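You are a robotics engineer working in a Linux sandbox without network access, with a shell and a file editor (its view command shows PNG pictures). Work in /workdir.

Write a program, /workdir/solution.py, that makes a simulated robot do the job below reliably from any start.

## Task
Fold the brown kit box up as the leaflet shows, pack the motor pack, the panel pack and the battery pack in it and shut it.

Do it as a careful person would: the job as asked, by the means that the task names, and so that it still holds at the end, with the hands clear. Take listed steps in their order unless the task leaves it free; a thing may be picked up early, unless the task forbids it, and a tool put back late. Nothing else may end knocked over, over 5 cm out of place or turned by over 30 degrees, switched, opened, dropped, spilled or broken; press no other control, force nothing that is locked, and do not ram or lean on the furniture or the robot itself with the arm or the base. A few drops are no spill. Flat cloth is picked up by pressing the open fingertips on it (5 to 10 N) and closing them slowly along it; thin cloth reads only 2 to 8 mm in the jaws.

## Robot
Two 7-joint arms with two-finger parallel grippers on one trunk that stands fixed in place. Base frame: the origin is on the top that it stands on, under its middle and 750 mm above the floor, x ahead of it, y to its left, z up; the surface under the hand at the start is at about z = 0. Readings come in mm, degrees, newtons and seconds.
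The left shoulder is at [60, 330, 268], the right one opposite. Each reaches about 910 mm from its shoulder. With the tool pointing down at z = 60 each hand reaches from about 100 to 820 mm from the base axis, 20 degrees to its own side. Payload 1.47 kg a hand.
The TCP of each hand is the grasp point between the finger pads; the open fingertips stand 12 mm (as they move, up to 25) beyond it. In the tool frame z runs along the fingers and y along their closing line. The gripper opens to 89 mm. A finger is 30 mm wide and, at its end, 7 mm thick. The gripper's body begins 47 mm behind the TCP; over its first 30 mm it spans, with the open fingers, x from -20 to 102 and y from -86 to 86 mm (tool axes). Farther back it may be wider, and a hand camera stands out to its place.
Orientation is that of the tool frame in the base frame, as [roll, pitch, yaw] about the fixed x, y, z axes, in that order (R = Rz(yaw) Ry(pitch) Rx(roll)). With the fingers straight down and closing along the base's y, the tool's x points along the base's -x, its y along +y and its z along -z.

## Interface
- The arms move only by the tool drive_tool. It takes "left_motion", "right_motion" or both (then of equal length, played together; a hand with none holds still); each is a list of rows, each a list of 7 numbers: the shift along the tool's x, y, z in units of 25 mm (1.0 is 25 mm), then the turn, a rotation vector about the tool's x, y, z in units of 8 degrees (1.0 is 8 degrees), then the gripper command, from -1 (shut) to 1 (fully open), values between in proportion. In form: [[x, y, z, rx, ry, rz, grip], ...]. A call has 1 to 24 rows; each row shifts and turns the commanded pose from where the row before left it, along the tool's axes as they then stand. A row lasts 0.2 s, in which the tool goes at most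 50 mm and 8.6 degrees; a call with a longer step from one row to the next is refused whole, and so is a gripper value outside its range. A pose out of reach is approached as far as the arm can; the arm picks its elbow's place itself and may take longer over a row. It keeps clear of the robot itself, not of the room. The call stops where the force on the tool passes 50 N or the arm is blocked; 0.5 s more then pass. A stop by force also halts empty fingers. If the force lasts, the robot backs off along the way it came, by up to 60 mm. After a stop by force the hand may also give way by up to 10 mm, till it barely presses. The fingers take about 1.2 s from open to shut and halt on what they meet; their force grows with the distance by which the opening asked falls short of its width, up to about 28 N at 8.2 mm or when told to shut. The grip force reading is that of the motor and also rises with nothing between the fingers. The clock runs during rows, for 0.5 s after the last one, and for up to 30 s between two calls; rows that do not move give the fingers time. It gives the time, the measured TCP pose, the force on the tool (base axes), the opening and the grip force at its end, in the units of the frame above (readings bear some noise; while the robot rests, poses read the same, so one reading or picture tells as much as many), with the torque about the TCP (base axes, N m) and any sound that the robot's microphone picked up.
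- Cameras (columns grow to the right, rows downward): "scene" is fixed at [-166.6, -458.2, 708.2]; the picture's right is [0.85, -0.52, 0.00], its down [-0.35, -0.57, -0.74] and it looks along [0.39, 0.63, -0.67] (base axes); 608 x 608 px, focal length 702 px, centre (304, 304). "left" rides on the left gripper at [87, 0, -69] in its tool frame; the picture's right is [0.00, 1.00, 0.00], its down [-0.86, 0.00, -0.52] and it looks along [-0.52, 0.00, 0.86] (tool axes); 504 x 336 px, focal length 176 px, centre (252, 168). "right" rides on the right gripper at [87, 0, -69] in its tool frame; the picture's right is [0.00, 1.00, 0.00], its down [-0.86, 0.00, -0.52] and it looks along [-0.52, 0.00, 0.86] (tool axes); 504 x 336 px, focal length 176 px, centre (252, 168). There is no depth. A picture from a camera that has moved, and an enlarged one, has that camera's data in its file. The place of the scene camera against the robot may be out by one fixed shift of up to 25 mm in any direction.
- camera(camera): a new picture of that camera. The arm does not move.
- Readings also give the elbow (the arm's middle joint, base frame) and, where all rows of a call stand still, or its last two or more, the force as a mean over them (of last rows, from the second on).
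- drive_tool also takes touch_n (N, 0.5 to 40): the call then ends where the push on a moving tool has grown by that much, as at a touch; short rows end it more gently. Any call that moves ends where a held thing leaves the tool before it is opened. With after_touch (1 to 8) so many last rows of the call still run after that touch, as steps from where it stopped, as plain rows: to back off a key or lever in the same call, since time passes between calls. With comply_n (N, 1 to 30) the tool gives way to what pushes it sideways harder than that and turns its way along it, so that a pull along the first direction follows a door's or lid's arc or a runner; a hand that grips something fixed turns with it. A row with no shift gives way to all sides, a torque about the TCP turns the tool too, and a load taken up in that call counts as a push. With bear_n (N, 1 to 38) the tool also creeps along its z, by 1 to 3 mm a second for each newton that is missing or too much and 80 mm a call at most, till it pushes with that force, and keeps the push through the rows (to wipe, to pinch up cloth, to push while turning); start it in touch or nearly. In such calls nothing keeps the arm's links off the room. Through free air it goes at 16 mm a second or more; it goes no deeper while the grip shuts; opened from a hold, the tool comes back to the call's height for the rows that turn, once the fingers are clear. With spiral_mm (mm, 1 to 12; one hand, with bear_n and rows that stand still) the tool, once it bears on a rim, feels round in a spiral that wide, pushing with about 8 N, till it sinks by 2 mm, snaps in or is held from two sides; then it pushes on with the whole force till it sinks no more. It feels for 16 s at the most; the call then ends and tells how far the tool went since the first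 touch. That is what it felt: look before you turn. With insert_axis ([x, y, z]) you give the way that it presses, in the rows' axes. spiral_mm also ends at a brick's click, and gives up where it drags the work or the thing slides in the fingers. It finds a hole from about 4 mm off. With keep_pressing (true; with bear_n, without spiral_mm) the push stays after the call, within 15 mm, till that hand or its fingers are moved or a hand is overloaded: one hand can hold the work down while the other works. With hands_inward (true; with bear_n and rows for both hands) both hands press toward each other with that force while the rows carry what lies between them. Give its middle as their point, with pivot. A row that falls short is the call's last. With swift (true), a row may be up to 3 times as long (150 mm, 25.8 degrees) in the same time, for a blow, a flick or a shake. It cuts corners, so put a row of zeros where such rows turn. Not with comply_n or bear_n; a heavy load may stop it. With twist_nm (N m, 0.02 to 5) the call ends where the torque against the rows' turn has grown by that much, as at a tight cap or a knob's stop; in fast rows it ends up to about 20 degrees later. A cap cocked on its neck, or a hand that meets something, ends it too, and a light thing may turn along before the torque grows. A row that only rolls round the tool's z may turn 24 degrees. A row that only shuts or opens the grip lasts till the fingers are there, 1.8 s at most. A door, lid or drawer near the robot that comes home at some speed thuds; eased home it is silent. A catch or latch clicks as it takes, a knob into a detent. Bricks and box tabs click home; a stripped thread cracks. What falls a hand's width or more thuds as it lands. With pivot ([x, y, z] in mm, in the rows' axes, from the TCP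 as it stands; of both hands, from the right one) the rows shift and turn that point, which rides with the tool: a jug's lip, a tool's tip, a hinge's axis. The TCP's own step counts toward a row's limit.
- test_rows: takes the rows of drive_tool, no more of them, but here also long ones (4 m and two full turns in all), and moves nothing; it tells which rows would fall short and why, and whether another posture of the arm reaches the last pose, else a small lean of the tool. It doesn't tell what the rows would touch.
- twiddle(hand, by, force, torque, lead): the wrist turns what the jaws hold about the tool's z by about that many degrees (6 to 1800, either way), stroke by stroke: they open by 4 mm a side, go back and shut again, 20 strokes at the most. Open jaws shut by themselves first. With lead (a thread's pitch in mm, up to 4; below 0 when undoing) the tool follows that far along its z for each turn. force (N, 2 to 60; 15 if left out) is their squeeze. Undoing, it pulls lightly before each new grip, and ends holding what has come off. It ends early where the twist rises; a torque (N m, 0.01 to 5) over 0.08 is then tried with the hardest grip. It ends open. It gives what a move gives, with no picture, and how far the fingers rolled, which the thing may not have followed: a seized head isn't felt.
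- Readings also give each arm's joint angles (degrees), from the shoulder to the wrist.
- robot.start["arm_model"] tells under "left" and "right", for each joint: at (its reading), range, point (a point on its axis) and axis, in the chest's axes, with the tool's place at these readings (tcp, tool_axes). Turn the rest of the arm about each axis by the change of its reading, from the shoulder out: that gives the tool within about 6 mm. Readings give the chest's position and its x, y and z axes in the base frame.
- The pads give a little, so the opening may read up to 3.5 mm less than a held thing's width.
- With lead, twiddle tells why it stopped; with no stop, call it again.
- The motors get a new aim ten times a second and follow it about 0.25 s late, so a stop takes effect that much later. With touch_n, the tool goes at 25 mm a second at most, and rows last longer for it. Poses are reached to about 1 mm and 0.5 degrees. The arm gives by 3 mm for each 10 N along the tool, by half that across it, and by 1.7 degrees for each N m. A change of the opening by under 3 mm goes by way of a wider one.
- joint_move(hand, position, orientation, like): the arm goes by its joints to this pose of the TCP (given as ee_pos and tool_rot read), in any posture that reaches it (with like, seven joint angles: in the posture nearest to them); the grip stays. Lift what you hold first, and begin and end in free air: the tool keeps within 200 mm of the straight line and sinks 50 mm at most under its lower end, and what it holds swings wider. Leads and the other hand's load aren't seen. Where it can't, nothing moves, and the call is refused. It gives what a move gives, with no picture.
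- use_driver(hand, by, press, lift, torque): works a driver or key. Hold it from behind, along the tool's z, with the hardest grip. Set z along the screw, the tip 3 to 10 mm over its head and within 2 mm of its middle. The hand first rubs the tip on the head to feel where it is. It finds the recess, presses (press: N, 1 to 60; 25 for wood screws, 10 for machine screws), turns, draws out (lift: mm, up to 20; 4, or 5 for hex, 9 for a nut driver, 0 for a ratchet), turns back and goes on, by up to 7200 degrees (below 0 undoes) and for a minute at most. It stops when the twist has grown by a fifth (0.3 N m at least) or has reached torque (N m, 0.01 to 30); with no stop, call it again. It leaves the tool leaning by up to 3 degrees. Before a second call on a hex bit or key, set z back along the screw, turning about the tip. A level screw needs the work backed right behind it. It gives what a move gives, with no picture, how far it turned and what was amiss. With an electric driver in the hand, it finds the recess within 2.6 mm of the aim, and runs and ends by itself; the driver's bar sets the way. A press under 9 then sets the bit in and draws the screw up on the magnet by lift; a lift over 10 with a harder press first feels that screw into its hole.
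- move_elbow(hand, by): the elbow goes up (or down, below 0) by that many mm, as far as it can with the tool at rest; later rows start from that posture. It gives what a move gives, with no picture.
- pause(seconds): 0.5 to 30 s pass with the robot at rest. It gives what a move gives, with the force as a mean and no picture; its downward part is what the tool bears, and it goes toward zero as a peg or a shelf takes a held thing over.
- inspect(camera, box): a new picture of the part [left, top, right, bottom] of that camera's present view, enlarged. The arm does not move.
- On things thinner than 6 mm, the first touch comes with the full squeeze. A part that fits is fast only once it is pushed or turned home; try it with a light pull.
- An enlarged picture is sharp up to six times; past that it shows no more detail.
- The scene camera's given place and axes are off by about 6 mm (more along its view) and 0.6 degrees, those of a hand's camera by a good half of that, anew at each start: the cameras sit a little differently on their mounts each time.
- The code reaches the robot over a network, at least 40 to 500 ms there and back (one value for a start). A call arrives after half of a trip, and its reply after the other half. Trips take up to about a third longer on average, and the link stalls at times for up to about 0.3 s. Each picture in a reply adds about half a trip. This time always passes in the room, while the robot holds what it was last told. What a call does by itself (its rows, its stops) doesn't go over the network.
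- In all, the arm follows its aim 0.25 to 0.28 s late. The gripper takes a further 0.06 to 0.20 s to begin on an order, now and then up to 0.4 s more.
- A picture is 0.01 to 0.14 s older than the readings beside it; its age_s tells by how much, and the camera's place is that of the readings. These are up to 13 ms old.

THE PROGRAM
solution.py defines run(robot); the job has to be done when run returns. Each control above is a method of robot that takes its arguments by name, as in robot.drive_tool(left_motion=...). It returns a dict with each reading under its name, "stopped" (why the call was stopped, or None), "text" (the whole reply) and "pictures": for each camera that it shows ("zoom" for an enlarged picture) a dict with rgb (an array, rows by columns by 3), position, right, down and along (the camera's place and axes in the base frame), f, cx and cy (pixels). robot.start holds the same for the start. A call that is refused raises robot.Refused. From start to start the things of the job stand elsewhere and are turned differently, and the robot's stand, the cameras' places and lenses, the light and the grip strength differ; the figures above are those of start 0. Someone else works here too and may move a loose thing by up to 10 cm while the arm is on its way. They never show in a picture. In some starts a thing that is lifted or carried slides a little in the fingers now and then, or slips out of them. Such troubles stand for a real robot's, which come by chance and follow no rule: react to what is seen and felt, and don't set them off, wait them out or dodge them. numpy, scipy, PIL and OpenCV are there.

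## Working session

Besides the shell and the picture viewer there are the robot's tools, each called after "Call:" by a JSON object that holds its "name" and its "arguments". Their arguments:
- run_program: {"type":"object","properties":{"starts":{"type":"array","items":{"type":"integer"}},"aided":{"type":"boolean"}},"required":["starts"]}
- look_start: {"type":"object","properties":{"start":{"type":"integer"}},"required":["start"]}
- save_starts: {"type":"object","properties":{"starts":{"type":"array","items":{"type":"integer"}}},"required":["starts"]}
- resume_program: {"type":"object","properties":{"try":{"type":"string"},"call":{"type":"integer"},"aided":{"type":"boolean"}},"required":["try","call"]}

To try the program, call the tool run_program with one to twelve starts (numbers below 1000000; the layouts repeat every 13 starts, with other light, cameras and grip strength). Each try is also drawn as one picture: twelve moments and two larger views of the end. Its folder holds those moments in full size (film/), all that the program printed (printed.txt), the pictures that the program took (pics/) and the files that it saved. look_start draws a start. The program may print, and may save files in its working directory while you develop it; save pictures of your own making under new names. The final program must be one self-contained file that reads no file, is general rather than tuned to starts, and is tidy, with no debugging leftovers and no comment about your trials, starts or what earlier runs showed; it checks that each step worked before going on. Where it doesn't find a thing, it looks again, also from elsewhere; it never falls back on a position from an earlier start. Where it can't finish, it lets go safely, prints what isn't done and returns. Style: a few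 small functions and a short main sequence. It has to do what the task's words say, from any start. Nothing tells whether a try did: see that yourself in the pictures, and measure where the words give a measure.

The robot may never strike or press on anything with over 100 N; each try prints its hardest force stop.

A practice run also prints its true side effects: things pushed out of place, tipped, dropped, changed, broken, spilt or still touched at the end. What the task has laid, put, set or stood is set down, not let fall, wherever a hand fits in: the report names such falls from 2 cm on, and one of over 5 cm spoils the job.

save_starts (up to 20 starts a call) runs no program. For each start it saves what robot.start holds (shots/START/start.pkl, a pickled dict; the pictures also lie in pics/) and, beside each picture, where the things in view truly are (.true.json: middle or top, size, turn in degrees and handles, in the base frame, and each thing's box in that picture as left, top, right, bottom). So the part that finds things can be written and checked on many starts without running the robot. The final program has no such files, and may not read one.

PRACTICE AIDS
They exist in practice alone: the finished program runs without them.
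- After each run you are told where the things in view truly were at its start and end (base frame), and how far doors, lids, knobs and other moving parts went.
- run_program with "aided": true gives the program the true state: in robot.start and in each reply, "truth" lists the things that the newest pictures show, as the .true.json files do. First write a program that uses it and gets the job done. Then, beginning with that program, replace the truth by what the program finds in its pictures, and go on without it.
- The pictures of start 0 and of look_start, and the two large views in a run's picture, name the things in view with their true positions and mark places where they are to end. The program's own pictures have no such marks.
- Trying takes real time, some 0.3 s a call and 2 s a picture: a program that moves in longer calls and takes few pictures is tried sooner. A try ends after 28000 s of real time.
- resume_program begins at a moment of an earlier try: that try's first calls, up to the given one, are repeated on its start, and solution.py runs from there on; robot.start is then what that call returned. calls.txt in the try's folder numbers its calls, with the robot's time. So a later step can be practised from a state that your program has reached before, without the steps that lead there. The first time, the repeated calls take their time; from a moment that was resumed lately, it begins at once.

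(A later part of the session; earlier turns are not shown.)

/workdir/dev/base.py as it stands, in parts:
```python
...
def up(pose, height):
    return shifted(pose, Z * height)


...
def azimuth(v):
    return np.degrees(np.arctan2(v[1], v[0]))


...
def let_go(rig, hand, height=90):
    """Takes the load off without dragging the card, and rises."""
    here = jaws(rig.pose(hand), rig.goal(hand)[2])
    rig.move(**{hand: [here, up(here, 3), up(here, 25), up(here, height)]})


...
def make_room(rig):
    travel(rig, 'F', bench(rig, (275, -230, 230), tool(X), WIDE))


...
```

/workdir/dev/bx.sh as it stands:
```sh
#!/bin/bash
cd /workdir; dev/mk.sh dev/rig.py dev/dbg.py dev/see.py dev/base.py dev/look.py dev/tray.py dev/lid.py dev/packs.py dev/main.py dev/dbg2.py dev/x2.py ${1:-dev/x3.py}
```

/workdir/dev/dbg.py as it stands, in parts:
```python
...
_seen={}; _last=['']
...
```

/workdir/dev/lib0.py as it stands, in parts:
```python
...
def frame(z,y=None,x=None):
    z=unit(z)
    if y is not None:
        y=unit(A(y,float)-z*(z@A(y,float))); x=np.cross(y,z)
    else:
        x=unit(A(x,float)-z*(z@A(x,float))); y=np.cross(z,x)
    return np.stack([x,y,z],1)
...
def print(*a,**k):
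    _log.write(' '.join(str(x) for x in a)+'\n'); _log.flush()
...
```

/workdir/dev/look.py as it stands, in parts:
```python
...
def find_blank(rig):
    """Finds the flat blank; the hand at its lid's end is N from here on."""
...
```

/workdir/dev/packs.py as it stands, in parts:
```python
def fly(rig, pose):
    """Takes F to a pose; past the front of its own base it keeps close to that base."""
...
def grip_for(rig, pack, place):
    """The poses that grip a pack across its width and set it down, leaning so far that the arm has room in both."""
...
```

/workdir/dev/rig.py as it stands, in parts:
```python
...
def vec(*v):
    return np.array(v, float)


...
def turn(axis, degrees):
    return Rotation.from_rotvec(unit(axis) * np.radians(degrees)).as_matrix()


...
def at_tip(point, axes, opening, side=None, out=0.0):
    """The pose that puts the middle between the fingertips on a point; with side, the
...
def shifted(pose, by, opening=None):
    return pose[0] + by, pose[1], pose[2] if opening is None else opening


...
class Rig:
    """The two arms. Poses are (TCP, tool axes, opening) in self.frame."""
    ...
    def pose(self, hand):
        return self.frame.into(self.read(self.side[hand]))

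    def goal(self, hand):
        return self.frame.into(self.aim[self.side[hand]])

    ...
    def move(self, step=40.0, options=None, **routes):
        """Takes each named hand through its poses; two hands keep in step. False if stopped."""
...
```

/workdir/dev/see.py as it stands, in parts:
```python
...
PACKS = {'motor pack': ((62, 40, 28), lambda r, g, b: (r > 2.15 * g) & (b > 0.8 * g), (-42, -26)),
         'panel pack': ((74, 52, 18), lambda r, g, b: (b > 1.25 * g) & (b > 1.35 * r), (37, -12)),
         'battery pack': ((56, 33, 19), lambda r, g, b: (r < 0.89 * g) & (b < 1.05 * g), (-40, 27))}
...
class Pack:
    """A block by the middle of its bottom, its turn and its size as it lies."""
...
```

View /tmp/m.png

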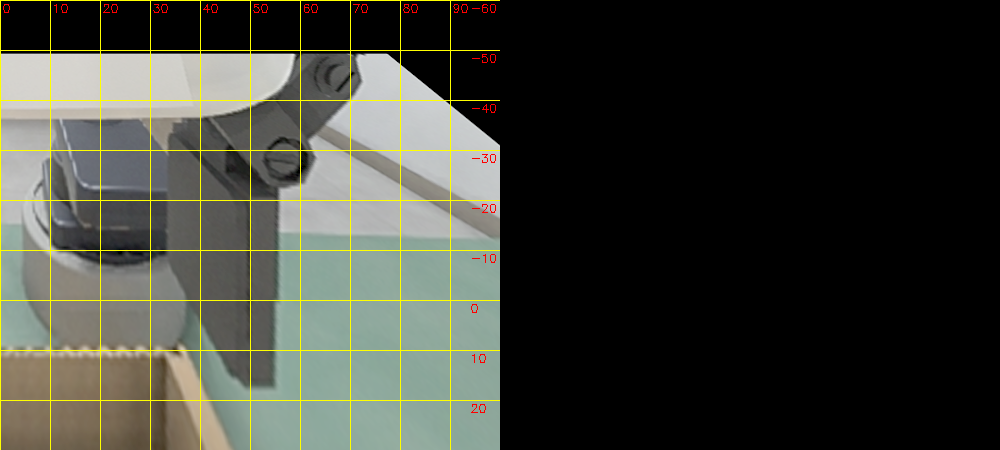

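```bash
cd /workdir; cat > dev/x3.py <<'E'
def tp(rig,n):
    rig.robot.camera(camera=rig.side['F']); t=_seen[n]; return Pack(rig.frame.axes.T@(vec(*t['centre'])-rig.frame.origin)-Z*PACKS[n][0][2]/2, azimuth(rig.frame.axes.T@turn(Z,t['yaw'])@X), vec(*PACKS[n][0]))
def run(robot):
    rig=Rig(robot); find_blank(rig); make_room(rig); n='motor pack'
    p=tp(rig,n); axes=grip_for(rig,p,p.bottom+1000*X)[0][1]
    for o in (0,40):
        side=None
        for k,h in enumerate((3,7,10,13,17,22,26)):
            p=tp(rig,n); side=p.axes[:,1]*np.sign(p.axes[:,1]@(p.bottom-tp(rig,'panel pack').bottom))
            if k%2: side=-side
            if side@(p.bottom-tp(rig,'panel pack').bottom)<0 and (o or h>9): side=-side
            at=lambda d,z=0:at_tip(p.bottom+side*(20+o/2+d)+Z*(28-h+z),axes,o)
            fly(rig,at(19,60)); rig.move(F=[at(19)]); rig.move(step=3,F=[at(4),at(4)]); q=rig.pose('F'); rig.move(F=[at(15),at(15,60)])
            p2=tp(rig,n); print(o,h,'thickness',round((q[0]-p2.bottom)@side-20-q[2]/2,1),'o',q[2],end=' | ')
            if h in(13,26):
                g=grip_for(rig,p2,p2.bottom+1000*X)[0]; top=at_tip(p2.bottom+Z*28,axes,0); rig.move(F=[up(top,40),up(top,5)]); rig.move(options={'touch_n':2},F=[up(top,-9)]); rig.move(step=4,options={'bear_n':5},F=[shifted(rig.goal('F'),side*16)]); let_go(rig,'F',60)
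E
dev/bx.sh
```

```text
(no output)
```

Call:
{"name": "run_program", "arguments": {"starts": [6], "aided": true}}

```text
start 6: the program ran to its end; ended at 144 s after 143 calls; force stops 0; side effects: none; picture: runs/078_start6/film.png
truly, at the start (base frame, mm): brown kit box middle [120.0, 182.0, 2.0], turned 175.0 degrees; motor pack middle [173.0, 520.0, 22.0], turned 51.0 degrees; brown kit box inside top [120.0, 181.0, 3.0], turned 175.0 degrees; panel pack middle [117.0, 574.0, 17.0], turned 42.0 degrees; battery pack middle [62.0, 629.0, 18.0], turned 54.0 degrees; pack board middle [117.0, 574.0, 4.0], turned 46.0 degrees; yellow t-shirt middle [149.0, 973.0, 36.0]; blue tray middle [55.0, 985.0, 20.0], turned 90.0 degrees; brown kit box left back ear middle [233.0, 78.0, 2.0], turned to 0.0 degrees (shut 90.0, open 0.0); brown kit box left lid wing middle [215.0, -15.0, 2.0], turned to 0.0 degrees (shut 90.0, open 0.0); brown kit box left side middle [241.0, 172.0, 2.0], turned to 0.0 degrees (shut 90.0, open 0.0)
truly, at the end (base frame, mm): brown kit box middle [120.0, 182.0, 2.0], turned 175.0 degrees; motor pack middle [146.0, 551.0, 22.0], turned 51.0 degrees; brown kit box inside top [120.0, 181.0, 3.0], turned 175.0 degrees; panel pack middle [97.0, 590.0, 17.0], turned 52.0 degrees; battery pack middle [62.0, 629.0, 18.0], turned 54.0 degrees; pack board middle [118.0, 574.0, 4.0], turned 46.0 degrees; brown kit box inner wall middle [132.0, 332.0, 2.0], turned to 0.0 degrees (shut 90.0, open 0.0); brown kit box wall top middle [130.0, 305.0, 2.0], turned to -0.0 degrees (shut 90.0, open 0.0); brown kit box front wall middle [128.0, 278.0, 2.0], turned to -0.0 degrees (shut 90.0, open 0.0); brown kit box right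 front ear middle [8.0, 289.0, 2.0], turned to -0.0 degrees (shut 90.0, open 0.0); brown kit box left front ear middle [248.0, 270.0, 2.0], turned to -0.0 degrees (shut 90.0, open 0.0); brown kit box right side middle [0.0, 192.0, 2.0], turned to 0.0 degrees (shut 90.0, open 0.0); brown kit box left side middle [241.0, 172.0, 2.0], turned to 0.0 degrees (shut 90.0, open 0.0); yellow t-shirt middle [149.0, 973.0, 36.0]
truly, parts that move: brown kit box left back ear turns from 90 (shut) to 0 (open) degrees: 0 at the start, 0 to 0 on the way, 0 at the end; brown kit box left lid wing turns from 90 (shut) to 0 (open) degrees: 0 at the start, 0 to 0 on the way, 0 at the end; brown kit box left side turns from 90 (shut) to 0 (open) degrees: 0 at the start, 0 to 0 on the way, 0 at the end; brown kit box left front ear turns from 90 (shut) to 0 (open) degrees: -0 at the start, -0 to -0 on the way, -0 at the end; brown kit box inner wall turns from 90 (shut) to 0 (open) degrees: 0 at the start, 0 to 0 on the way, 0 at the end; brown kit box wall top turns from 90 (shut) to 0 (open) degrees: -0 at the start, -0 to -0 on the way, -0 at the end; brown kit box front wall turns from 90 (shut) to 0 (open) degrees: -0 at the start, -0 to -0 on the way, -0 at the end; brown kit box right front ear turns from 90 (shut) to 0 (open) degrees: -0 at the start, -0 to -0 on the way, -0 at the end
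6
0 3 thickness 5.3 o 0.0 | 0 7 thickness 6.4 o 0.0 | 0 10 thickness 13.7 o 0.0 | 0 13 thickness 13.2 o 0.0 | 0 17 thickness 13.4 o 0.0 | 0 22 thickness 13.0 o 0.0 | 0 26 thickness 13.7 o 0.0 | 40 3 thickness 6.1 o 40.0 | 40 7 thickness 7.6 o 40.0 | 40 10 thickness 14.1 o 40.0 | 40 13 thickness 14.6 o 40.0 | 40 17 thickness 14.0 o 40.2 | 40 22 thickness 14.5 o 40.2 | 40 26 thickness 13.8 o 40.2 |
```

```bash
cd /workdir; ls dev dev/old; wc -l dev/*.py; cat dev/packs.py
```

```text
dev:
b.sh
base.py
bx.sh
c.sh
cheat.py
data.py
dbg.py
dbg2.py
drop.py
e1.py
e2.py
fam.py
fold.py
kin.py
last.sh
lay.py
lg.sh
lib0.py
lid.py
look.py
m.py
main.py
maps.py
mk.sh
old
packs.py
place.py
pp.py
r.py
reach.py
rig.py
s0.py
s1.py
s2.py
s3.py
s4.py
s5.py
s6.py
see.py
sols.py
sub.py
sum.sh
t0.py
t1.py
t2.py
tray.py
u.py
v.sh
x1.py
x2.py
x3.py
x4.py

dev/old:
base.py
dbg.py
lid.py
r.py
rig.py
see_v1.py
tray.py
v059
v061
v065
v068
v071
v073
   250 dev/base.py
    35 dev/cheat.py
    24 dev/data.py
    54 dev/dbg.py
    29 dev/dbg2.py
    13 dev/drop.py
    22 dev/e1.py
    23 dev/e2.py
    29 dev/fam.py
    64 dev/fold.py
    24 dev/kin.py
    28 dev/lay.py
    79 dev/lib0.py
   112 dev/lid.py
   120 dev/look.py
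    15 dev/m.py
    54 dev/main.py
    30 dev/maps.py
   143 dev/packs.py
    24 dev/place.py
     6 dev/pp.py
     2 dev/r.py
    26 dev/reach.py
   170 dev/rig.py
    34 dev/s0.py
    29 dev/s1.py
    29 dev/s2.py
    59 dev/s3.py
    24 dev/s4.py
    22 dev/s5.py
    40 dev/s6.py
   229 dev/see.py
    18 dev/sols.py
     5 dev/sub.py
    27 dev/t0.py
    14 dev/t1.py
    42 dev/t2.py
   210 dev/tray.py
    16 dev/u.py
    12 dev/x1.py
    21 dev/x2.py
    16 dev/x3.py
    22 dev/x4.py
  2245 total
def fly(rig, pose):
    """Takes F to a pose; past the front of its own base it keeps close to that base."""
    def beyond(p):
        return (rig.frame.axes @ (p[0] - arm_base(rig, 'F')))[1] * rig.frame.mirror < 0
    here = jaws(rig.goal('F'), pose[2])
    if beyond(pose) != beyond(here):
        rig.move(F=[up(here, max(0, 160 - here[0][2]))])
        travel(rig, 'F', jaws(bench(rig, (280, -330, 150), tool(X)), pose[2]))
        travel(rig, 'F', up(pose, max(0, 140 - pose[0][2])))
    travel(rig, 'F', pose)


def grip_for(rig, pack, place):
    """The poses that grip a pack across its width and set it down, leaning so far that the arm has room in both."""
    base = arm_base(rig, 'F')
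    along = pack.axes[:, 0] * np.sign(pack.axes[:, 0] @ (pack.bottom - base))
    ends = (pack.bottom, along), (place, X)
    lean = next((a for a in range(0, 26, 2) if all(np.hypot(*(point + way * 248 * sin(a) - base)[:2]) > 235 for point, way in ends)), 26)
    low = max(4 + 15 * sin(lean), pack.size[2] - 15)
    return [at_tip(point + Z * low, turn(Z, azimuth(way)) @ tool(X, lean), pack.size[1]) for point, way in ends]


def room(pack, around, spare):
    """How far the pack stays from the points around it, and how far fingers that are `spare` mm wider than it."""
    x, y, z = ((around - pack.bottom) @ pack.axes).T
    over_tips = z - max(4, pack.size[2] - 15)
    reach = (pack.size[1] + spare) / 2 + np.interp(over_tips, [38, 45, 60], [9, 15, 32])
    return (np.max([abs(x) - pack.size[0] / 2, abs(y) - pack.size[1] / 2, 99 * (z < 4) - 50], 0).min(),
            np.max([abs(x) - 15, abs(y) - reach, 99 * (over_tips < 0) - 50], 0).min())


def close_look(rig, name, place):
    """Stops over a pack till it is seen to lie still. Gives it, and points on the edges of the box and the other packs."""
    pack, height = search_pack(rig, name), 100
    for _ in range(7):
        fly(rig, jaws(up(grip_for(rig, pack, place)[0], height), WIDE))
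        others = find_packs(rig)
        before, pack = pack, others.pop(name, None) or search_pack(rig, name)
        moved = np.linalg.norm(pack.bottom - before.bottom)
        if moved < 6 and height < 100:
            shapes = [faces(Frame(), rig.angle), *[other.faces for other in others.values()]]
            return pack, np.concatenate([np.linspace(corners, np.roll(corners, 1, 1), 30).reshape(-1, 3) for corners in shapes])
        height = 62 if moved < 30 else 100
    raise Failed(f'it is not clear where the {name} lies')


def nudge(rig, pack, around):
    """Slides a pack, by the fingertips on its top, to where it can be gripped; one that stands tall topples."""
    def merit(way):
        (half, _), (whole, fingers) = [room(Pack(pack.bottom + way * t, pack.yaw, pack.size), around, 22) for t in (0.5, 1)]
        return 2 * min(half, whole, 0) + min(fingers, 4) - np.linalg.norm(way) / 10
    if pack.size[2] > TALL:
        ways = [pack.axes[:, 1] * far for far in (35, -35)]
    else:
        ways = [turn(Z, a) @ pack.axes[:, 1] * far for a in range(0, 360, 30) for far in (15, 25, 35)]
    top = at_tip(pack.bottom + Z * pack.size[2], grip_for(rig, pack, pack.bottom)[0][1], 0)
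    log('nudge', max(ways, key=merit), max(map(merit, ways)))
    rig.move(F=[jaws(rig.goal('F'), 0)] * 4 + [up(top, 40)])
    if not rig.move(options={'touch_n': 2}, F=[up(top, 4 - pack.size[2])]):
        st(rig, 'on top', 'F')
        rig.move(step=4, options={'bear_n': 5}, F=[shifted(rig.goal('F'), max(ways, key=merit))])
    st(rig, 'nudged', 'F')
    let_go(rig, 'F', 100)


def set_down(rig, pose):
    """Lowers the pack that F holds till it touches, and lets it go."""
    rig.move(F=[jaws(up(pose, 24), 0)])
    rig.move(options={'touch_n': 3}, F=[jaws(up(pose, -12), 0)])
    st(rig, 'down', 'F')
    if rig.pose('F')[2] < 10:
        raise Failed('the pack has slipped')
    rig.carrying = False
    unpinch(rig, 'F', rig.pose('F')[2] + 8, 110)


def transfer(rig, pack, spare, place):
    """Grips a pack with the jaws `spare` mm wider than it, and sets it down at a place; or back, if the box has moved."""
    grip, there = grip_for(rig, pack, place)
    width = pack.size[1]
    rig.move(F=[jaws(rig.goal('F'), width + spare)] * 3)
    if not rig.move(options={'touch_n': 4}, F=[jaws(grip, width + spare)]) and rig.pose('F')[0][2] > grip[0][2] + 7:
        raise Failed('the fingers landed on something')
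    rig.move(F=[jaws(rig.goal('F'), 0)] * 3)
    st(rig, 'gripped', 'F', 1)
    if abs(rig.pose('F')[2] - width) > 5:
        raise Failed('the jaws missed the pack')
    over, over_there = [jaws(up(pose, max(25, 70 - point[2])), 0) for pose, point in ((grip, pack.bottom), (there, place))]
    rig.carrying = True
    rig.move(F=[over])
    try:
        fly(rig, over_there)
        look(rig)
    except Failed:
        if rig.pose('F')[2] > width - 5:
            fly(rig, over)
            set_down(rig, grip)
        raise
    set_down(rig, there)


def move_pack(rig, name, place):
    """Takes a pack to a place. It is shifted first if it stands tall, has no room beside it or was missed where it lies."""
    missed = np.inf
    for _ in range(9):
        pack, around = close_look(rig, name, place)
        spare = max(spare * (room(pack, around, spare)[1] > 1) for spare in (26, 18, 12))
        log(name, 'spare', spare, 'room', np.round(room(pack, around, 26)))
        if not spare or pack.size[2] > TALL or np.linalg.norm(pack.bottom - missed) < 10:
            missed = np.inf
            attempt(rig, nudge, pack, around)
        elif attempt(rig, transfer, pack, spare, place):
            return
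        else:
            missed = pack.bottom
            look_round(rig)
    raise Failed(f'the {name} is not to be gripped')


def clear_the_way(rig):
    """Sets aside any pack that lies where the box is to go for its lid."""
    def in_the_way(pack):
        corners = (pack.faces.reshape(-1, 3) @ rig.frame.axes.T + rig.frame.origin - spot(rig, *LID).origin) * vec(1, rig.frame.mirror, 1)
        return ((abs(corners[:, 0]) < 108) & (corners[:, 1] > -81)).any()
    for name in [name for name, pack in find_packs(rig).items() if in_the_way(pack)]:
        log('in the way', name)
        move_pack(rig, name, free_place(rig))


def unpacked(rig):
    """Looks into the box, and gives the packs that do not lie in their places."""
    fly(rig, at_tip(vec(-35, 0, 125), tool(X), WIDE))
    packs = find_packs(rig)
    return [name for name, (size, _, place) in PACKS.items() if name not in packs
            or (abs(packs[name].faces - vec(*place, 0)) > vec(size[0] / 2 + 10, size[1] / 2 + 12, TALL + 3)).any()]


def pack_box(rig):
    for _ in range(6):
        if not (left := unpacked(rig)):
            return
        move_pack(rig, left[0], vec(*PACKS[left[0]][2], 3))
    raise Failed('the packs do not lie right')
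```

```bash
cd /workdir; cat dev/rig.py dev/main.py dev/b.sh dev/drop.py
```

```text
import re
from contextlib import suppress

import cv2
import numpy as np
from scipy.spatial.transform import Rotation

X, Y, Z = np.eye(3)
WIDE = 89.0                      # the jaws' full opening


class Failed(Exception):
    """A step did not work and cannot be put right."""


def vec(*v):
    return np.array(v, float)


def unit(v):
    return np.asarray(v, float) / np.linalg.norm(v)


def turn(axis, degrees):
    return Rotation.from_rotvec(unit(axis) * np.radians(degrees)).as_matrix()


def sin(degrees):
    return np.sin(np.radians(degrees))


def cos(degrees):
    return np.cos(np.radians(degrees))


def tool(camera_side, lean_x=0, lean_y=0, spin=0):
    """Tool axes: fingers down, the wrist leaning toward +x and +y by these angles."""
    z = -unit([np.tan(np.radians(lean_x)), np.tan(np.radians(lean_y)), 1])
    x = turn(Z, spin) @ camera_side
    x = unit(x - z * (x @ z))
    return np.stack([x, np.cross(z, x), z], 1)


def tip_length(opening):
    """How far the fingertips stand beyond the TCP; they swing on 55 mm links."""
    return np.sqrt(55 ** 2 - (opening / 2 - 9) ** 2) - 29.9


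def at_tip(point, axes, opening, side=None, out=0.0):
    """The pose that puts the middle between the fingertips on a point; with side, the
    inner edge of the fingertip on that side (or the place `out` mm behind that edge)."""
    tcp = point - axes[:, 2] * tip_length(opening)
    if side is not None:
        tcp = tcp - axes[:, 1] * np.sign(axes[:, 1] @ side) * (opening / 2 + out)
    return tcp, axes, opening


def between(a, b, step=40.0, rows=1):
    """Evenly spaced poses from a (left out) to b, each within a row's limits."""
    swing = Rotation.from_matrix(a[1].T @ b[1]).as_rotvec()
    n = int(max(rows, np.ceil(np.linalg.norm(b[0] - a[0]) / step), np.ceil(np.degrees(np.linalg.norm(swing)) / 8.4)))
    return [(a[0] + (b[0] - a[0]) * t, a[1] @ Rotation.from_rotvec(swing * t).as_matrix(), b[2])
            for t in np.arange(1, n + 1) / n]


def shifted(pose, by, opening=None):
    return pose[0] + by, pose[1], pose[2] if opening is None else opening


class Frame:
    """A frame on the table; y may be mirrored."""

    def __init__(self, x=0.0, y=0.0, yaw=0.0, mirror=1):
        self.origin, self.yaw, self.mirror = vec(x, y, 0), yaw, mirror
        self.flip = np.diag([1.0, mirror, 1.0])
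        self.axes = turn(Z, yaw) @ self.flip

    def out(self, pose):
        return self.origin + self.axes @ pose[0], self.axes @ pose[1] @ self.flip, pose[2]

    def into(self, pose):
        return self.axes.T @ (pose[0] - self.origin), self.axes.T @ pose[1] @ self.flip, pose[2]


class Rig:
    """The two arms. Poses are (TCP, tool axes, opening) in self.frame."""

    def __init__(self, robot):
        self.robot, self.reply, self.frame = robot, robot.start, Frame()
        self.side, self.carrying, self.clicks = {'N': 'left', 'F': 'right'}, False, 0
        self.aim = {side: self.read(side) for side in ('left', 'right')}
        self.cameras, self.clutter, self.angle = {}, np.zeros((0, 3)), dict.fromkeys(PANELS, 0.0)

    def read(self, side):
        axes = Rotation.from_euler('xyz', self.reply[side + '_tool_rot'], degrees=True).as_matrix()
        return vec(*self.reply[side + '_ee_pos']), axes, self.reply[side + '_opening']

    def pose(self, hand):
        return self.frame.into(self.read(self.side[hand]))

    def goal(self, hand):
        return self.frame.into(self.aim[self.side[hand]])

    def force(self, hand):
        return self.frame.axes.T @ vec(*self.reply[self.side[hand] + '_contact_force'])

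    def joints(self, hand):
        return vec(*self.reply[self.side[hand] + '_joint angles'])

    def rows(self, side, path):
        rows, (p, r, _) = [], self.aim[side]
        for q, s, opening in path:
            swing = np.degrees(Rotation.from_matrix(r.T @ s).as_rotvec())
            grip = np.clip(2 * opening / WIDE - 1, -1, 1)
            rows.append([float(v) for v in (*(r.T @ (q - p) / 25), *(swing / 8), grip)])
            p, r = q, s
        return rows

    def move(self, step=40.0, options=None, **routes):
        """Takes each named hand through its poses; two hands keep in step. False if stopped."""
        here = {hand: self.goal(hand) for hand in routes}
        paths = {self.side[hand]: [] for hand in routes}
        for i in range(max(map(len, routes.values()))):
            there = {hand: route[min(i, len(route) - 1)] for hand, route in routes.items()}
            n = max(len(between(here[hand], there[hand], step)) for hand in routes)
            for hand in routes:
                paths[self.side[hand]] += map(self.frame.out, between(here[hand], there[hand], step, n))
            here = there
        while any(paths.values()):
            motions = {side + '_motion': self.rows(side, path[:24]) for side, path in paths.items()}
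            wanted = {side: paths.get(side, [aim] * max(map(len, paths.values()))) for side, aim in self.aim.items()}
            self.reply = self.robot.drive_tool(**motions, **(options or {}))
            stopped = self.reply['stopped']
            self.clicks += sum(heard.count('click') for heard in re.findall(r'heard: (.*)', self.reply['text']))
            short = [float(mm) for mm in re.findall(r'short by ([\d.]+) mm', self.reply['text'])]
            for side, path in paths.items():
                self.aim[side] = path[:24][-1]
                if stopped or options or np.linalg.norm(self.reply[side + '_contact_force']) < 2:
                    self.aim[side] = self.read(side)[:2] + self.aim[side][2:]
            if stopped:
                self.aim = {side: self.read(side)[:2] + aim[2:] for side, aim in self.aim.items()}
            if max(short, default=0) > 6:
                raise Failed('a pose was out of reach')
            if stopped and 'left the tool' in stopped and not self.carrying:
                row = int(re.search(r'row (\d+)', stopped).group(1))
                paths = {side: between(self.aim[side], path[row - 1], rows=3) + path[row:] for side, path in wanted.items()}
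            elif stopped and (not options or 'as was asked' not in stopped):
                raise Failed(stopped)
            elif stopped:
                return False
            else:
                paths = {side: path[24:] for side, path in paths.items()}
        return True

    def press(self, hand, by):
        """Shifts the aim of a hand that is in touch with something."""
        pose = shifted(self.goal(hand), by)
        self.move(**{hand: [pose]})
        self.aim[self.side[hand]] = self.frame.out(pose)

    def swing(self, hand, pose, like=None):
        """Goes by the joints, in the posture nearest to `like`."""
        side = self.side[hand]
        p, r, _ = self.frame.out(pose)
        self.reply = self.robot.joint_move(
            hand=side, position=p.tolist(), orientation=Rotation.from_matrix(r).as_euler('xyz', degrees=True).tolist(),
            **({'like': list(like)} if like is not None else {}))
        self.aim[side] = self.read(side)[:2] + self.aim[side][2:]
        if self.reply['stopped']:
            raise Failed(self.reply['stopped'])
def attempt(rig, action, *arguments):
    """Tries an action; where it goes wrong, the hands back off."""
    try:
        action(rig, *arguments)
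        return True
    except (Failed, rig.robot.Refused) as trouble:
        print(f'{action.__name__}: {trouble}')
        log('TROUBLE', action.__name__, trouble); st(rig, 'at', j=1)
        back_off(rig)
        return False


# each step, where the box lies for it, the angles at which it leaves the creases and the least that will do
STEPS = (
    (survey, FLAT, {}, {}),
    (far_side, FLAT, {'far side': 74, 'far front ear': 76, 'far back ear': -10}, {'far side': 55, 'far front ear': 55}),
    (near_side, TRAY, {'near side': 70, 'near front ear': 76, 'near back ear': -12}, {'near side': 55, 'near front ear': 55}),
    (front_wall, TRAY, {'front wall': 38, 'wall top': 8, 'inner wall': 22}, {'front wall': 20}),
    (roll_wall, TRAY, ROLLED, {'front wall': 78, 'inner wall': 70}),
    (back_ears, EARS, {'near back ear': 92, 'far back ear': 92}, {'near back ear': 75, 'far back ear': 75}),
    (clear_the_way, EARS, {}, {}),
    (near_wing, LID, {'near wing': 94}, {'near wing': 85}),
    (far_wing, LID, {'far wing': 94}, {'far wing': 85}),
    (fold_flap, LID, {'flap': 56}, {'flap': 40}),
    (back_wall, LID, {'back wall': 33, 'lid': 3, 'flap': 52}, {'back wall': 18}),
    (pack_box, PACKING, {}, {}),
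    (shut_lid, PACKING, SHUT, {'back wall': 78, 'lid': 80}),
)


def achieve(rig, step, place, expected, least):
    """Does a step, and again if it goes wrong or the panels do not stand at their least angles."""
    for _ in range(4):
        bring(rig, place)
        went_well = attempt(rig, step)
        look_round(rig, expected)
        if went_well and all(rig.angle[panel] >= angle for panel, angle in least.items()):
            log('====', step.__name__, 'done, calls', rig.robot.n); st(rig, 'state', '')
            return
        log('AGAIN', step.__name__); st(rig, 'state', '')
    raise Failed(f'{step.__name__} did not work')


def run(robot):
    rig, left = Rig(robot), list(STEPS)
    try:
        find_blank(rig)
        while left:
            achieve(rig, *left[0])
            left.pop(0)
    except (Failed, robot.Refused) as trouble:
        back_off(rig)
        print(f'Stopped: {trouble}. Not done:', ', '.join(step.__name__.replace('_', ' ') for step, *_ in left))
        log('FAILED', trouble); st(rig, 'at', j=1)
#!/bin/bash
cd /workdir; dev/mk.sh dev/rig.py dev/dbg.py dev/see.py dev/base.py dev/look.py dev/tray.py dev/lid.py dev/packs.py dev/main.py dev/dbg2.py; python3 -c "import os;os.chdir('/tmp');exec(open('/workdir/solution.py').read())"

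_fly,_transfer=fly,transfer
def transfer(rig,pack,spare,place):
    if not hasattr(rig,'drops'): rig.drops={}; rig.rng=np.random.default_rng(int(abs(rig.robot.start['left_ee_pos'][0])*100))
    k=int(pack.size.prod()); rig.drop=rig.angle['back wall']>18 and rig.drops.get(k,0)<2; rig.key=k
    _transfer(rig,pack,spare,place)
def fly(rig,pose):
    if not(rig.carrying and rig.drop): return _fly(rig,pose)
    rig.drop=False; rig.drops[rig.key]=rig.drops.get(rig.key,0)+1; u=rig.rng.uniform
    p=vec(u(-55,55),u(-110,25),pose[0][2]+u(0,40)); R=turn(Y,u(-12,12))@turn(X,u(-12,12))@turn(Z,u(-15,50))@pose[1]
    _fly(rig,(p,R,0)); rig.carrying=False; log('DROP',p)
    rig.move(F=[(p+Y*5,R,89),(p+Y*10,R,89),(p+Y*15,R,89),(p+Y*15,R,0),*[(p+Y*15,R,0)]*5])
    raise Failed('let fall on purpose')
```

```bash
cd /workdir; cat dev/see.py dev/look.py
```

```text
def across(*rows):
    """An outline that is the same on both sides of x = 0, from rows of (half width, y)."""
    return [*rows, *[(-x, y) for x, y in rows[::-1]]]


def blank():
    """The panels: what each hangs on, a point of its crease, the way out from there, its flat outline."""
    panels = {'floor': (None, (0, 71.7), -Y, across((96.3, 71.7), (96.3, -71.5))),
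              'front wall': ('floor', (0, -71.5), -Y, across((98, -71.5), (98, -119.3))),
              'wall top': ('front wall', (0, -119.3), -Y, across((95.5, -119.3), (95, -126.3))),
              'inner wall': ('wall top', (0, -126.3), -Y, across((95, -126.3), (92, -172.6))),
              'back wall': (None, (0, 71.7), Y, across((95, 71.7), (95, 119.9))),
              'lid': ('back wall', (0, 119.9), Y, across((92, 119.9), (92, 252.6))),
              'flap': ('lid', (0, 252.6), Y, across((88, 252.6), (76, 293)))}
    for name, side in (('far ', 1), ('near ', -1)):
        for part, parent, crease, out, outline in (
                ('side', 'floor', (96.3, 0), X, [(96.3, -68.5), (145, -68.5), (145, 68.5), (96.3, 68.5)]),
                ('front ear', name + 'side', (0, -68.2), -Y, [(100, -68.2), (143.7, -68.2), (143.7, -108), (134, -127.5), (100, -127.5)]),
                ('back ear', name + 'side', (0, 68.2), Y, [(99, 68.2), (143.7, 68.2), (143.7, 105), (134, 124.7), (99, 124.7)]),
                ('tab', 'inner wall', (0, -172), -Y, [(35, -172), (72, -172), (69, -175.8), (38, -175.8)]),
                ('wing', 'lid', (92, 0), X, [(92, 126), (107, 131.5), (120, 146), (132.3, 171), (132.3, 231.5), (92, 248)])):
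            panels[name + part] = parent, np.multiply(crease, (side, 1)), out * (side, 1, 1), np.multiply(outline, (side, 1))
    return {name: (parent, vec(*crease, 1.5), np.cross(out, Z), np.array([[(*outline[min(i, len(outline) - 1)], z) for i in range(6)] for z in (0, 3)]))
            for name, (parent, crease, out, outline) in panels.items()}


PANELS = blank()
GRID = np.moveaxis(np.mgrid[-100:900:10, -800:800:10, 4:5][..., 0], 0, 2).astype(float)
CUBE = np.array([[np.roll((a, b, c), k) for a, b in ((-1, -1), (1, -1), (1, 1), (-1, 1))] for k in range(3) for c in (-1, 1)]) / 2


def faces(frame, angle):
    """The corners of both faces of every panel in the base frame, with the creases at these angles."""
    placed, corners = {None: (frame.axes, frame.origin)}, []
    swings = Rotation.from_rotvec([axis * angle[name] for name, (_, _, axis, _) in PANELS.items()], degrees=True).as_matrix()
    for swing, (name, (parent, crease, _, flat)) in zip(swings, PANELS.items()):
        axes, origin = placed[parent]
        placed[name] = axes @ swing, origin + axes @ (crease - swing @ crease)
        corners += [*(flat @ placed[name][0].T + placed[name][1])]
    return np.array(corners)


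def outside(corners, rays):
    """By what angle each ray from the origin misses the convex faces; below 0 where it hits one."""
    fences = np.cross(corners, np.roll(corners, 1, 1))
    fences *= -np.sign(np.einsum('fki,fi->f', fences, corners.mean(1)))[:, None, None]
    size = np.linalg.norm(fences, axis=2, keepdims=True)
    fences = np.where(size > 1e-6, fences, fences[:, :1]) / np.where(size > 1e-6, size, size[:, :1])
    return (fences.astype('f4') @ rays.T).max(1).min(0)


def grown(mask, pixels):
    return cv2.dilate(mask.astype('u1'), np.ones((2 * pixels + 1,) * 2, 'u1')) > 0


class Camera:
    """A camera's colour cast, taken from the green table, and how it sits on its mount."""

    def __init__(self, picture):
        rgb = picture['rgb'].reshape(-1, 3) + 1.0
        r, b = (rgb[:, ::2] / rgb[:, 1:2]).T
        self.green = np.median((rgb / rgb[:, 1:2])[(r > .6) & (r < .86) & (b > .7) & (b < 1) & (rgb[:, 1] > 50)], 0)
        self.mount = np.zeros(6)


class View:
    """A picture, labelled card (1) or table (-1), with the rays along the line between the two."""

    def __init__(self, camera, picture):
        self.camera, self.picture = camera, picture
        self.rgb = cv2.GaussianBlur(picture['rgb'].astype('f4'), (0, 0), 0.6) / camera.green.astype('f4') + 1
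        r, g, b = self.rgb.transpose(2, 0, 1)
        card = (r - b > .48 * g) & (r > 1.42 * g) & (r < 2.1 * g) & (b > .5 * g) & (g > 20)
        table = (abs(r - g) < .13 * g) & (abs(b - g) < .13 * g) & (g > 28)
        self.label = card.astype('f4') - table
        self.rim = self.contour(r - g, grown(card, 2) & grown(table, 2))

    def contour(self, signal, where):
        """The rays where a signal falls to half of its strength nearby."""
        level, points = signal - cv2.dilate(signal, np.ones((5, 5), 'u1')) / 2, []
        for step in ((0, 1), (1, 0)):
            beside = np.roll(level, np.negative(step), (0, 1))
            crossed = where & (level * beside < 0)
            points += [np.argwhere(crossed) + np.outer(level[crossed] / (level - beside)[crossed], step)]
        return self.rays(np.concatenate(points)[:, ::-1])

    def rays(self, pixels):
        picture = self.picture
        rays = np.c_[pixels + 0.5 - (picture['cx'], picture['cy']), np.full(len(pixels), picture['f'])]
        return (rays / np.linalg.norm(rays, axis=1, keepdims=True)).astype('f4')

    def place(self):
        axes = np.stack([self.picture[name] for name in ('right', 'down', 'along')], 1)
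        mount = self.camera.mount
        return self.picture['position'] + axes @ mount[:3], axes @ Rotation.from_rotvec(mount[3:], degrees=True).as_matrix()

    def miss(self, corners, rays):
        """By about how many pixels the rays miss these faces."""
        position, axes = self.place()
        return outside((corners - position) @ axes, rays) * self.picture['f']

    def project(self, points):
        position, axes = self.place()
        seen = (points - position) @ axes
        return seen[..., :2] / np.maximum(seen[..., 2:], 1) * self.picture['f'] + (self.picture['cx'] - .5, self.picture['cy'] - .5)

    def covered(self, corners):
        """The mask of the pixels that show these faces."""
        mask = np.zeros(self.label.shape, 'u1')
        for face in np.int32(self.project(corners).clip(-4000, 4000) * 4):
            cv2.fillConvexPoly(mask, face, 1, shift=2)
        return mask > 0

    def where(self, mask):
        """Which points of the table's grid lie under this mask."""
        return cv2.remap(mask.astype('u1'), self.project(GRID).astype('f4'), None, cv2.INTER_NEAREST) > 0

    def ignore(self, points):
        """Takes the card's label off these points."""
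        mask = np.zeros(self.label.shape, 'u1')
        for point in np.int32(self.project(points).clip(-99, 999)):
            cv2.circle(mask, point, 11, 1, -1)
        self.label[(mask > 0) & (self.label > 0)] = 0


def climb(score, state, steps):
    """Changes the state in ever smaller steps for as long as its score grows."""
    best = score(state)
    for scale in (16, 8, 4, 2, 1):
        before = None
        while before != best:
            before = best
            for step in (*np.diag(steps), *-np.diag(steps)):
                while (value := score(state + scale * step)) > best:
                    best, state = value, state + scale * step
    return best, state


def settle(misses, spread, scales=(4, 1.5, 0.6)):
    """The changes, each expected within its spread, that bring most of the misses to zero."""
    change, spread = np.zeros(len(spread)), np.array(spread, float)
    for scale in np.repeat(scales, 3):
        now = misses(change * spread)
        slopes = np.stack([misses((change + step) * spread) - now for step in np.diag(np.minimum(.1, .3 / spread))], 1) / np.minimum(.1, .3 / spread)
        weighted = slopes.T / (1 + (now / scale) ** 2) ** 2 / 4
        change -= np.linalg.solve(weighted @ slopes + np.eye(len(spread)), weighted @ now + change)
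    return change * spread


def fit_box(views, frame, angle, cameras=()):
    """Fits the box's place and its bent creases to the card's outline, and the mounts of these cameras too."""
    bent = [name for name in angle if angle[name]]
    mounts = [camera.mount for camera in cameras]
    rims = [view.rim[abs(view.miss(faces(frame, angle), view.rim)) < 15] for view in views]

    def changed(by):
        for camera, mount, more in zip(cameras, mounts, by[3 + len(bent):].reshape(-1, 6)):
            camera.mount = mount + more
        return (Frame(*(frame.origin[:2] + by[:2]), frame.yaw + by[2], frame.mirror),
                {**angle, **{name: angle[name] + more for name, more in zip(bent, by[3:])}})

    def misses(by):
        corners = faces(*changed(by))
        return np.concatenate([view.miss(corners, rim) for view, rim in zip(views, rims)])
    return changed(settle(misses, [20, 20, 10] + [2 if name == 'floor' else 5 for name in bent] + [4, 4, 4, .4, .4, .4] * len(cameras)))


def search_box(views, frames, angle, expected):
    """The place, and the angles of the expected creases, at which the box covers most card and least table."""
    def unpack(state):
        return Frame(*state[:3], frames[0].mirror), {**angle, **dict(zip(expected, state[3:]))}

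    def score(state):
        corners = faces(*unpack(state))
        odd = abs(state[3:] - list(expected.values())).sum() + 100 * np.maximum(0, abs(state[3:] - 50) - 65).sum()
        moved = min(35, np.linalg.norm(state[:2] - frames[0].origin[:2]))
        return sum(view.label[view.covered(corners)].sum() for view in views) - 1.5 * odd - 10 * moved
    guesses = [angle, expected] + [{**angle, 'lid': lid} for lid in (0, 25) if angle['lid'] > 30]
    starts = {(*frame.origin[:2], frame.yaw, *[guess[name] for name in expected]) for frame in frames for guess in guesses}
    return unpack(max((climb(score, vec(*start), [2, 2, 1] + [2] * len(expected)) for start in starts), key=lambda found: found[0])[1])


# size, colour (against a grey table) and place in the box
PACKS = {'motor pack': ((62, 40, 28), lambda r, g, b: (r > 2.15 * g) & (b > 0.8 * g), (-42, -26)),
         'panel pack': ((74, 52, 18), lambda r, g, b: (b > 1.25 * g) & (b > 1.35 * r), (37, -12)),
         'battery pack': ((56, 33, 19), lambda r, g, b: (r < 0.89 * g) & (b < 1.05 * g), (-40, 27))}
TALL = 45                        # a pack that stands taller than this does not fit under the lid


class Pack:
    """A block by the middle of its bottom, its turn and its size as it lies."""

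    def __init__(self, bottom, yaw, size):
        self.bottom, self.yaw, self.axes, self.size = bottom, yaw, turn(Z, yaw), size
        self.faces = bottom + (CUBE + Z / 2) * size @ self.axes.T


def patches(view, coloured):
    """The patches of a colour, white lettering included, and whether each lies on the bare table."""
    r, g, b = view.rgb.transpose(2, 0, 1)
    mask = coloured(r, g, b) & (g > 8)
    seeds = grown(~grown(~mask, 1), 11)
    mask |= seeds & (b > 0.95 * g) & (g > 1.15 * np.percentile(g[view.label < 0], 75))
    mask = ~grown(~grown(mask, 3), 3)
    for outline in cv2.findContours(mask.astype('u1'), cv2.RETR_EXTERNAL, cv2.CHAIN_APPROX_SIMPLE)[0]:
        if cv2.contourArea(outline) > 60:
            patch = cv2.fillConvexPoly(np.zeros(mask.shape, 'u1'), cv2.convexHull(outline), 1) > 0
            ground = view.label[grown(patch, 7) & ~grown(patch, 2)]
            if abs(ground).mean() > 0.4:
                yield patch, ground.mean() < -0.3


def fit_pack(view, patch, ground, size):
    """How well a pack explains a patch of the picture (1 at best), and how it then lies."""
    position, axes = view.place()
    ray = axes @ view.rays(np.argwhere(patch).mean(0)[None, ::-1])[0]
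    ray /= min(ray[2], -0.1)
    start = position + ray * (ground + size[2] / 2 - position[2]) - Z * size[2] / 2
    label = np.where(patch, 1, np.interp(view.label, [-1, 0, 1], [-0.4, -0.2, -1])) / patch.sum()

    def placed(state):
        return Pack(start + vec(*state[:2], 0) + ray * abs(state[2]), state[3], size)

    def score(state):
        return label[view.covered(placed(state).faces)].sum() - abs(state[2]) / 250
    best, state = max((climb(score, vec(0, 0, 0, yaw), [.5, .5, 1, 1]) for yaw in (0, 60, 120)), key=lambda found: found[0])
    return best, placed(state)


def snap(rig, hand):
    side = rig.side[hand]
    picture = rig.robot.camera(camera=side)['pictures'][side]
    if side not in rig.cameras:
        rig.cameras[side] = Camera(picture)
    return View(rig.cameras[side], picture)


def recognise(rig, views, frames, expected):
    """Finds the box, starting from these places, and measures the expected creases. False if it is not there."""
    for view in views:
        view.ignore(rig.clutter)
    frame, angle = fit_box(views, *search_box(views, frames, rig.angle, expected))
    shown = np.concatenate([view.label[view.covered(faces(frame, angle))] for view in views])
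    if (shown > 0).sum() < 3000 + 8 * (shown < 0).sum():
        return False
    rig.frame = frame
    rig.angle.update({name: angle[name] for name in expected})
    return True


def look(rig, expected=None):
    """Checks in the middle of a step that the box is still where it was."""
    frame, angle = rig.frame, dict(rig.angle)
    found = recognise(rig, [snap(rig, hand) for hand in 'NF'], [frame], expected or {})
    if not found or np.linalg.norm(rig.frame.origin - frame.origin) > 15 or abs(rig.frame.yaw - frame.yaw) > 6:
        rig.frame, rig.angle = frame, angle
        raise Failed('the box is not where it was')


def look_round(rig, expected=None):
    """Takes the hands home and finds the box, if need be from further places."""
    if not attempt(rig, go_home):
        go_home(rig)
    old = rig.frame
    frames = [Frame(*(old.origin + way * 70)[:2], old.yaw, old.mirror) for way in (0 * X, X, -X, Y, -Y)]
    views, expected = [snap(rig, hand) for hand in 'NF'], expected or {}
    if {**rig.angle, **expected}['back wall'] > 18:
        expected = {name: expected.get(name, rig.angle[name]) for name in ('back wall', 'lid', 'flap')}
        travel(rig, 'F', bench(rig, (235, 20, 220), tool(X), WIDE))
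        views.append(snap(rig, 'F'))
        go_home(rig)
    if recognise(rig, views, frames, expected):
        return
    for point, spin in (((200, 0, 280), 70), ((250, -150, 280), 30)):
        travel(rig, 'F', bench(rig, point, tool(X, spin=spin), WIDE))
        views.append(snap(rig, 'F'))
        if recognise(rig, views, frames, {**rig.angle, **expected}):
            return go_home(rig)
    raise Failed('the box is not to be seen')


def find_blank(rig):
    """Finds the flat blank; the hand at its lid's end is N from here on."""
    rig.move(**{hand: [up(rig.goal(hand), max(1, 350 - rig.goal(hand)[0][2]))] for hand in 'NF'})
    views, frames = [], [Frame(150, y, yaw) for y in (0, -200, 200) for yaw in range(0, 360, 60)]
    for spin in (0, 30, -30):
        for hand, mirror in (('N', 1), ('F', -1)):
            rig.swing(hand, Frame(mirror=mirror).out(at_tip(vec(*PARK), tool(X, spin=spin), WIDE)), PARK_JOINTS)
        views += [snap(rig, hand) for hand in 'NF']
        if recognise(rig, views, frames, {}):
            mirror = 1 if cos(rig.frame.yaw) > 0 else -1
            rig.frame = Frame(*rig.frame.origin[:2], wrap(rig.frame.yaw + 90 - 90 * mirror), mirror)
            rig.side = dict(zip('NF', ('left', 'right')[::mirror]))
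            return look_round(rig)
    raise Failed('the blank is not to be seen')


def survey(rig):
    """Shows each hand camera the blank from three sides: that tells how it sits, and what else is brown."""
    views = [snap(rig, hand) for hand in 'NF']
    for hand, point, spins in (('F', (190, 30, 170), (90, 10, -70)), ('N', (250, 210, 190), (70, -10, -90))):
        for spin in spins:
            travel(rig, hand, bench(rig, point, tool(X, spin=spin), WIDE))
            views.append(snap(rig, hand))
        make_room(rig)
    look(rig)
    rig.frame, _ = fit_box(views, rig.frame, rig.angle, rig.cameras.values())
    corners = faces(rig.frame, rig.angle)
    rig.clutter = GRID[np.any([view.where((view.label > 0) & ~grown(view.covered(corners), 8)) for view in views], 0)]


def find_packs(rig, names=PACKS):
    """Those of these packs that F's camera sees now, in the box's frame; each may lie flat, on its side or on end."""
    view, packs = snap(rig, 'F'), {}
    floor = view.covered(faces(rig.frame, rig.angle)[:1])
    for name in names:
        size, coloured, _ = PACKS[name]
        found = [(score - doubt, pack) for patch, on_table in patches(view, coloured)
                 for doubt, order in ((0, [0, 1, 2]), (0.08, [0, 2, 1]), (0.12, [1, 2, 0]))
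                 for score, pack in [fit_pack(view, patch, 3 if floor[patch].mean() > 0.5 else 0 if on_table else 8, vec(*size)[order])]]
        score, pack = max(found, key=lambda entry: entry[0], default=(0, None))
        if score > 0.55:
            packs[name] = Pack(rig.frame.axes.T @ (pack.bottom - rig.frame.origin), azimuth(rig.frame.axes.T @ pack.axes[:, 0]), pack.size)
            packs[name].score = score
    return packs


def search_pack(rig, name):
    pack = find_packs(rig, [name]).get(name)
    for point, spin in (((250, -170, 220), 20), ((210, -520, 220), -50), ((280, -330, 260), 0), ((170, 40, 260), 60)):
        if pack is None:
            fly(rig, bench(rig, point, tool(X, spin=spin), WIDE))
            pack = find_packs(rig, [name]).get(name)
    if pack is None:
        raise Failed(f'the {name} is not to be seen')
    return pack


def free_place(rig):
    """The spot in front of F's base with the most bare table round it."""
    fly(rig, bench(rig, (290, -300, 260), tool(X), WIDE))
    view = snap(rig, 'F')
    taken = GRID[~view.where(view.label < 0)] * (1, rig.frame.mirror, 0)
    room, point = max((np.linalg.norm(taken - (x, y, 0), axis=1).min(), (x, y, 0)) for x in range(210, 320, 10) for y in range(-390, -200, 10))
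    if room < 45:
        raise Failed('there is no room to set a pack aside')
    return bench(rig, point, tool(X))[0] * (1, 1, 0)
```

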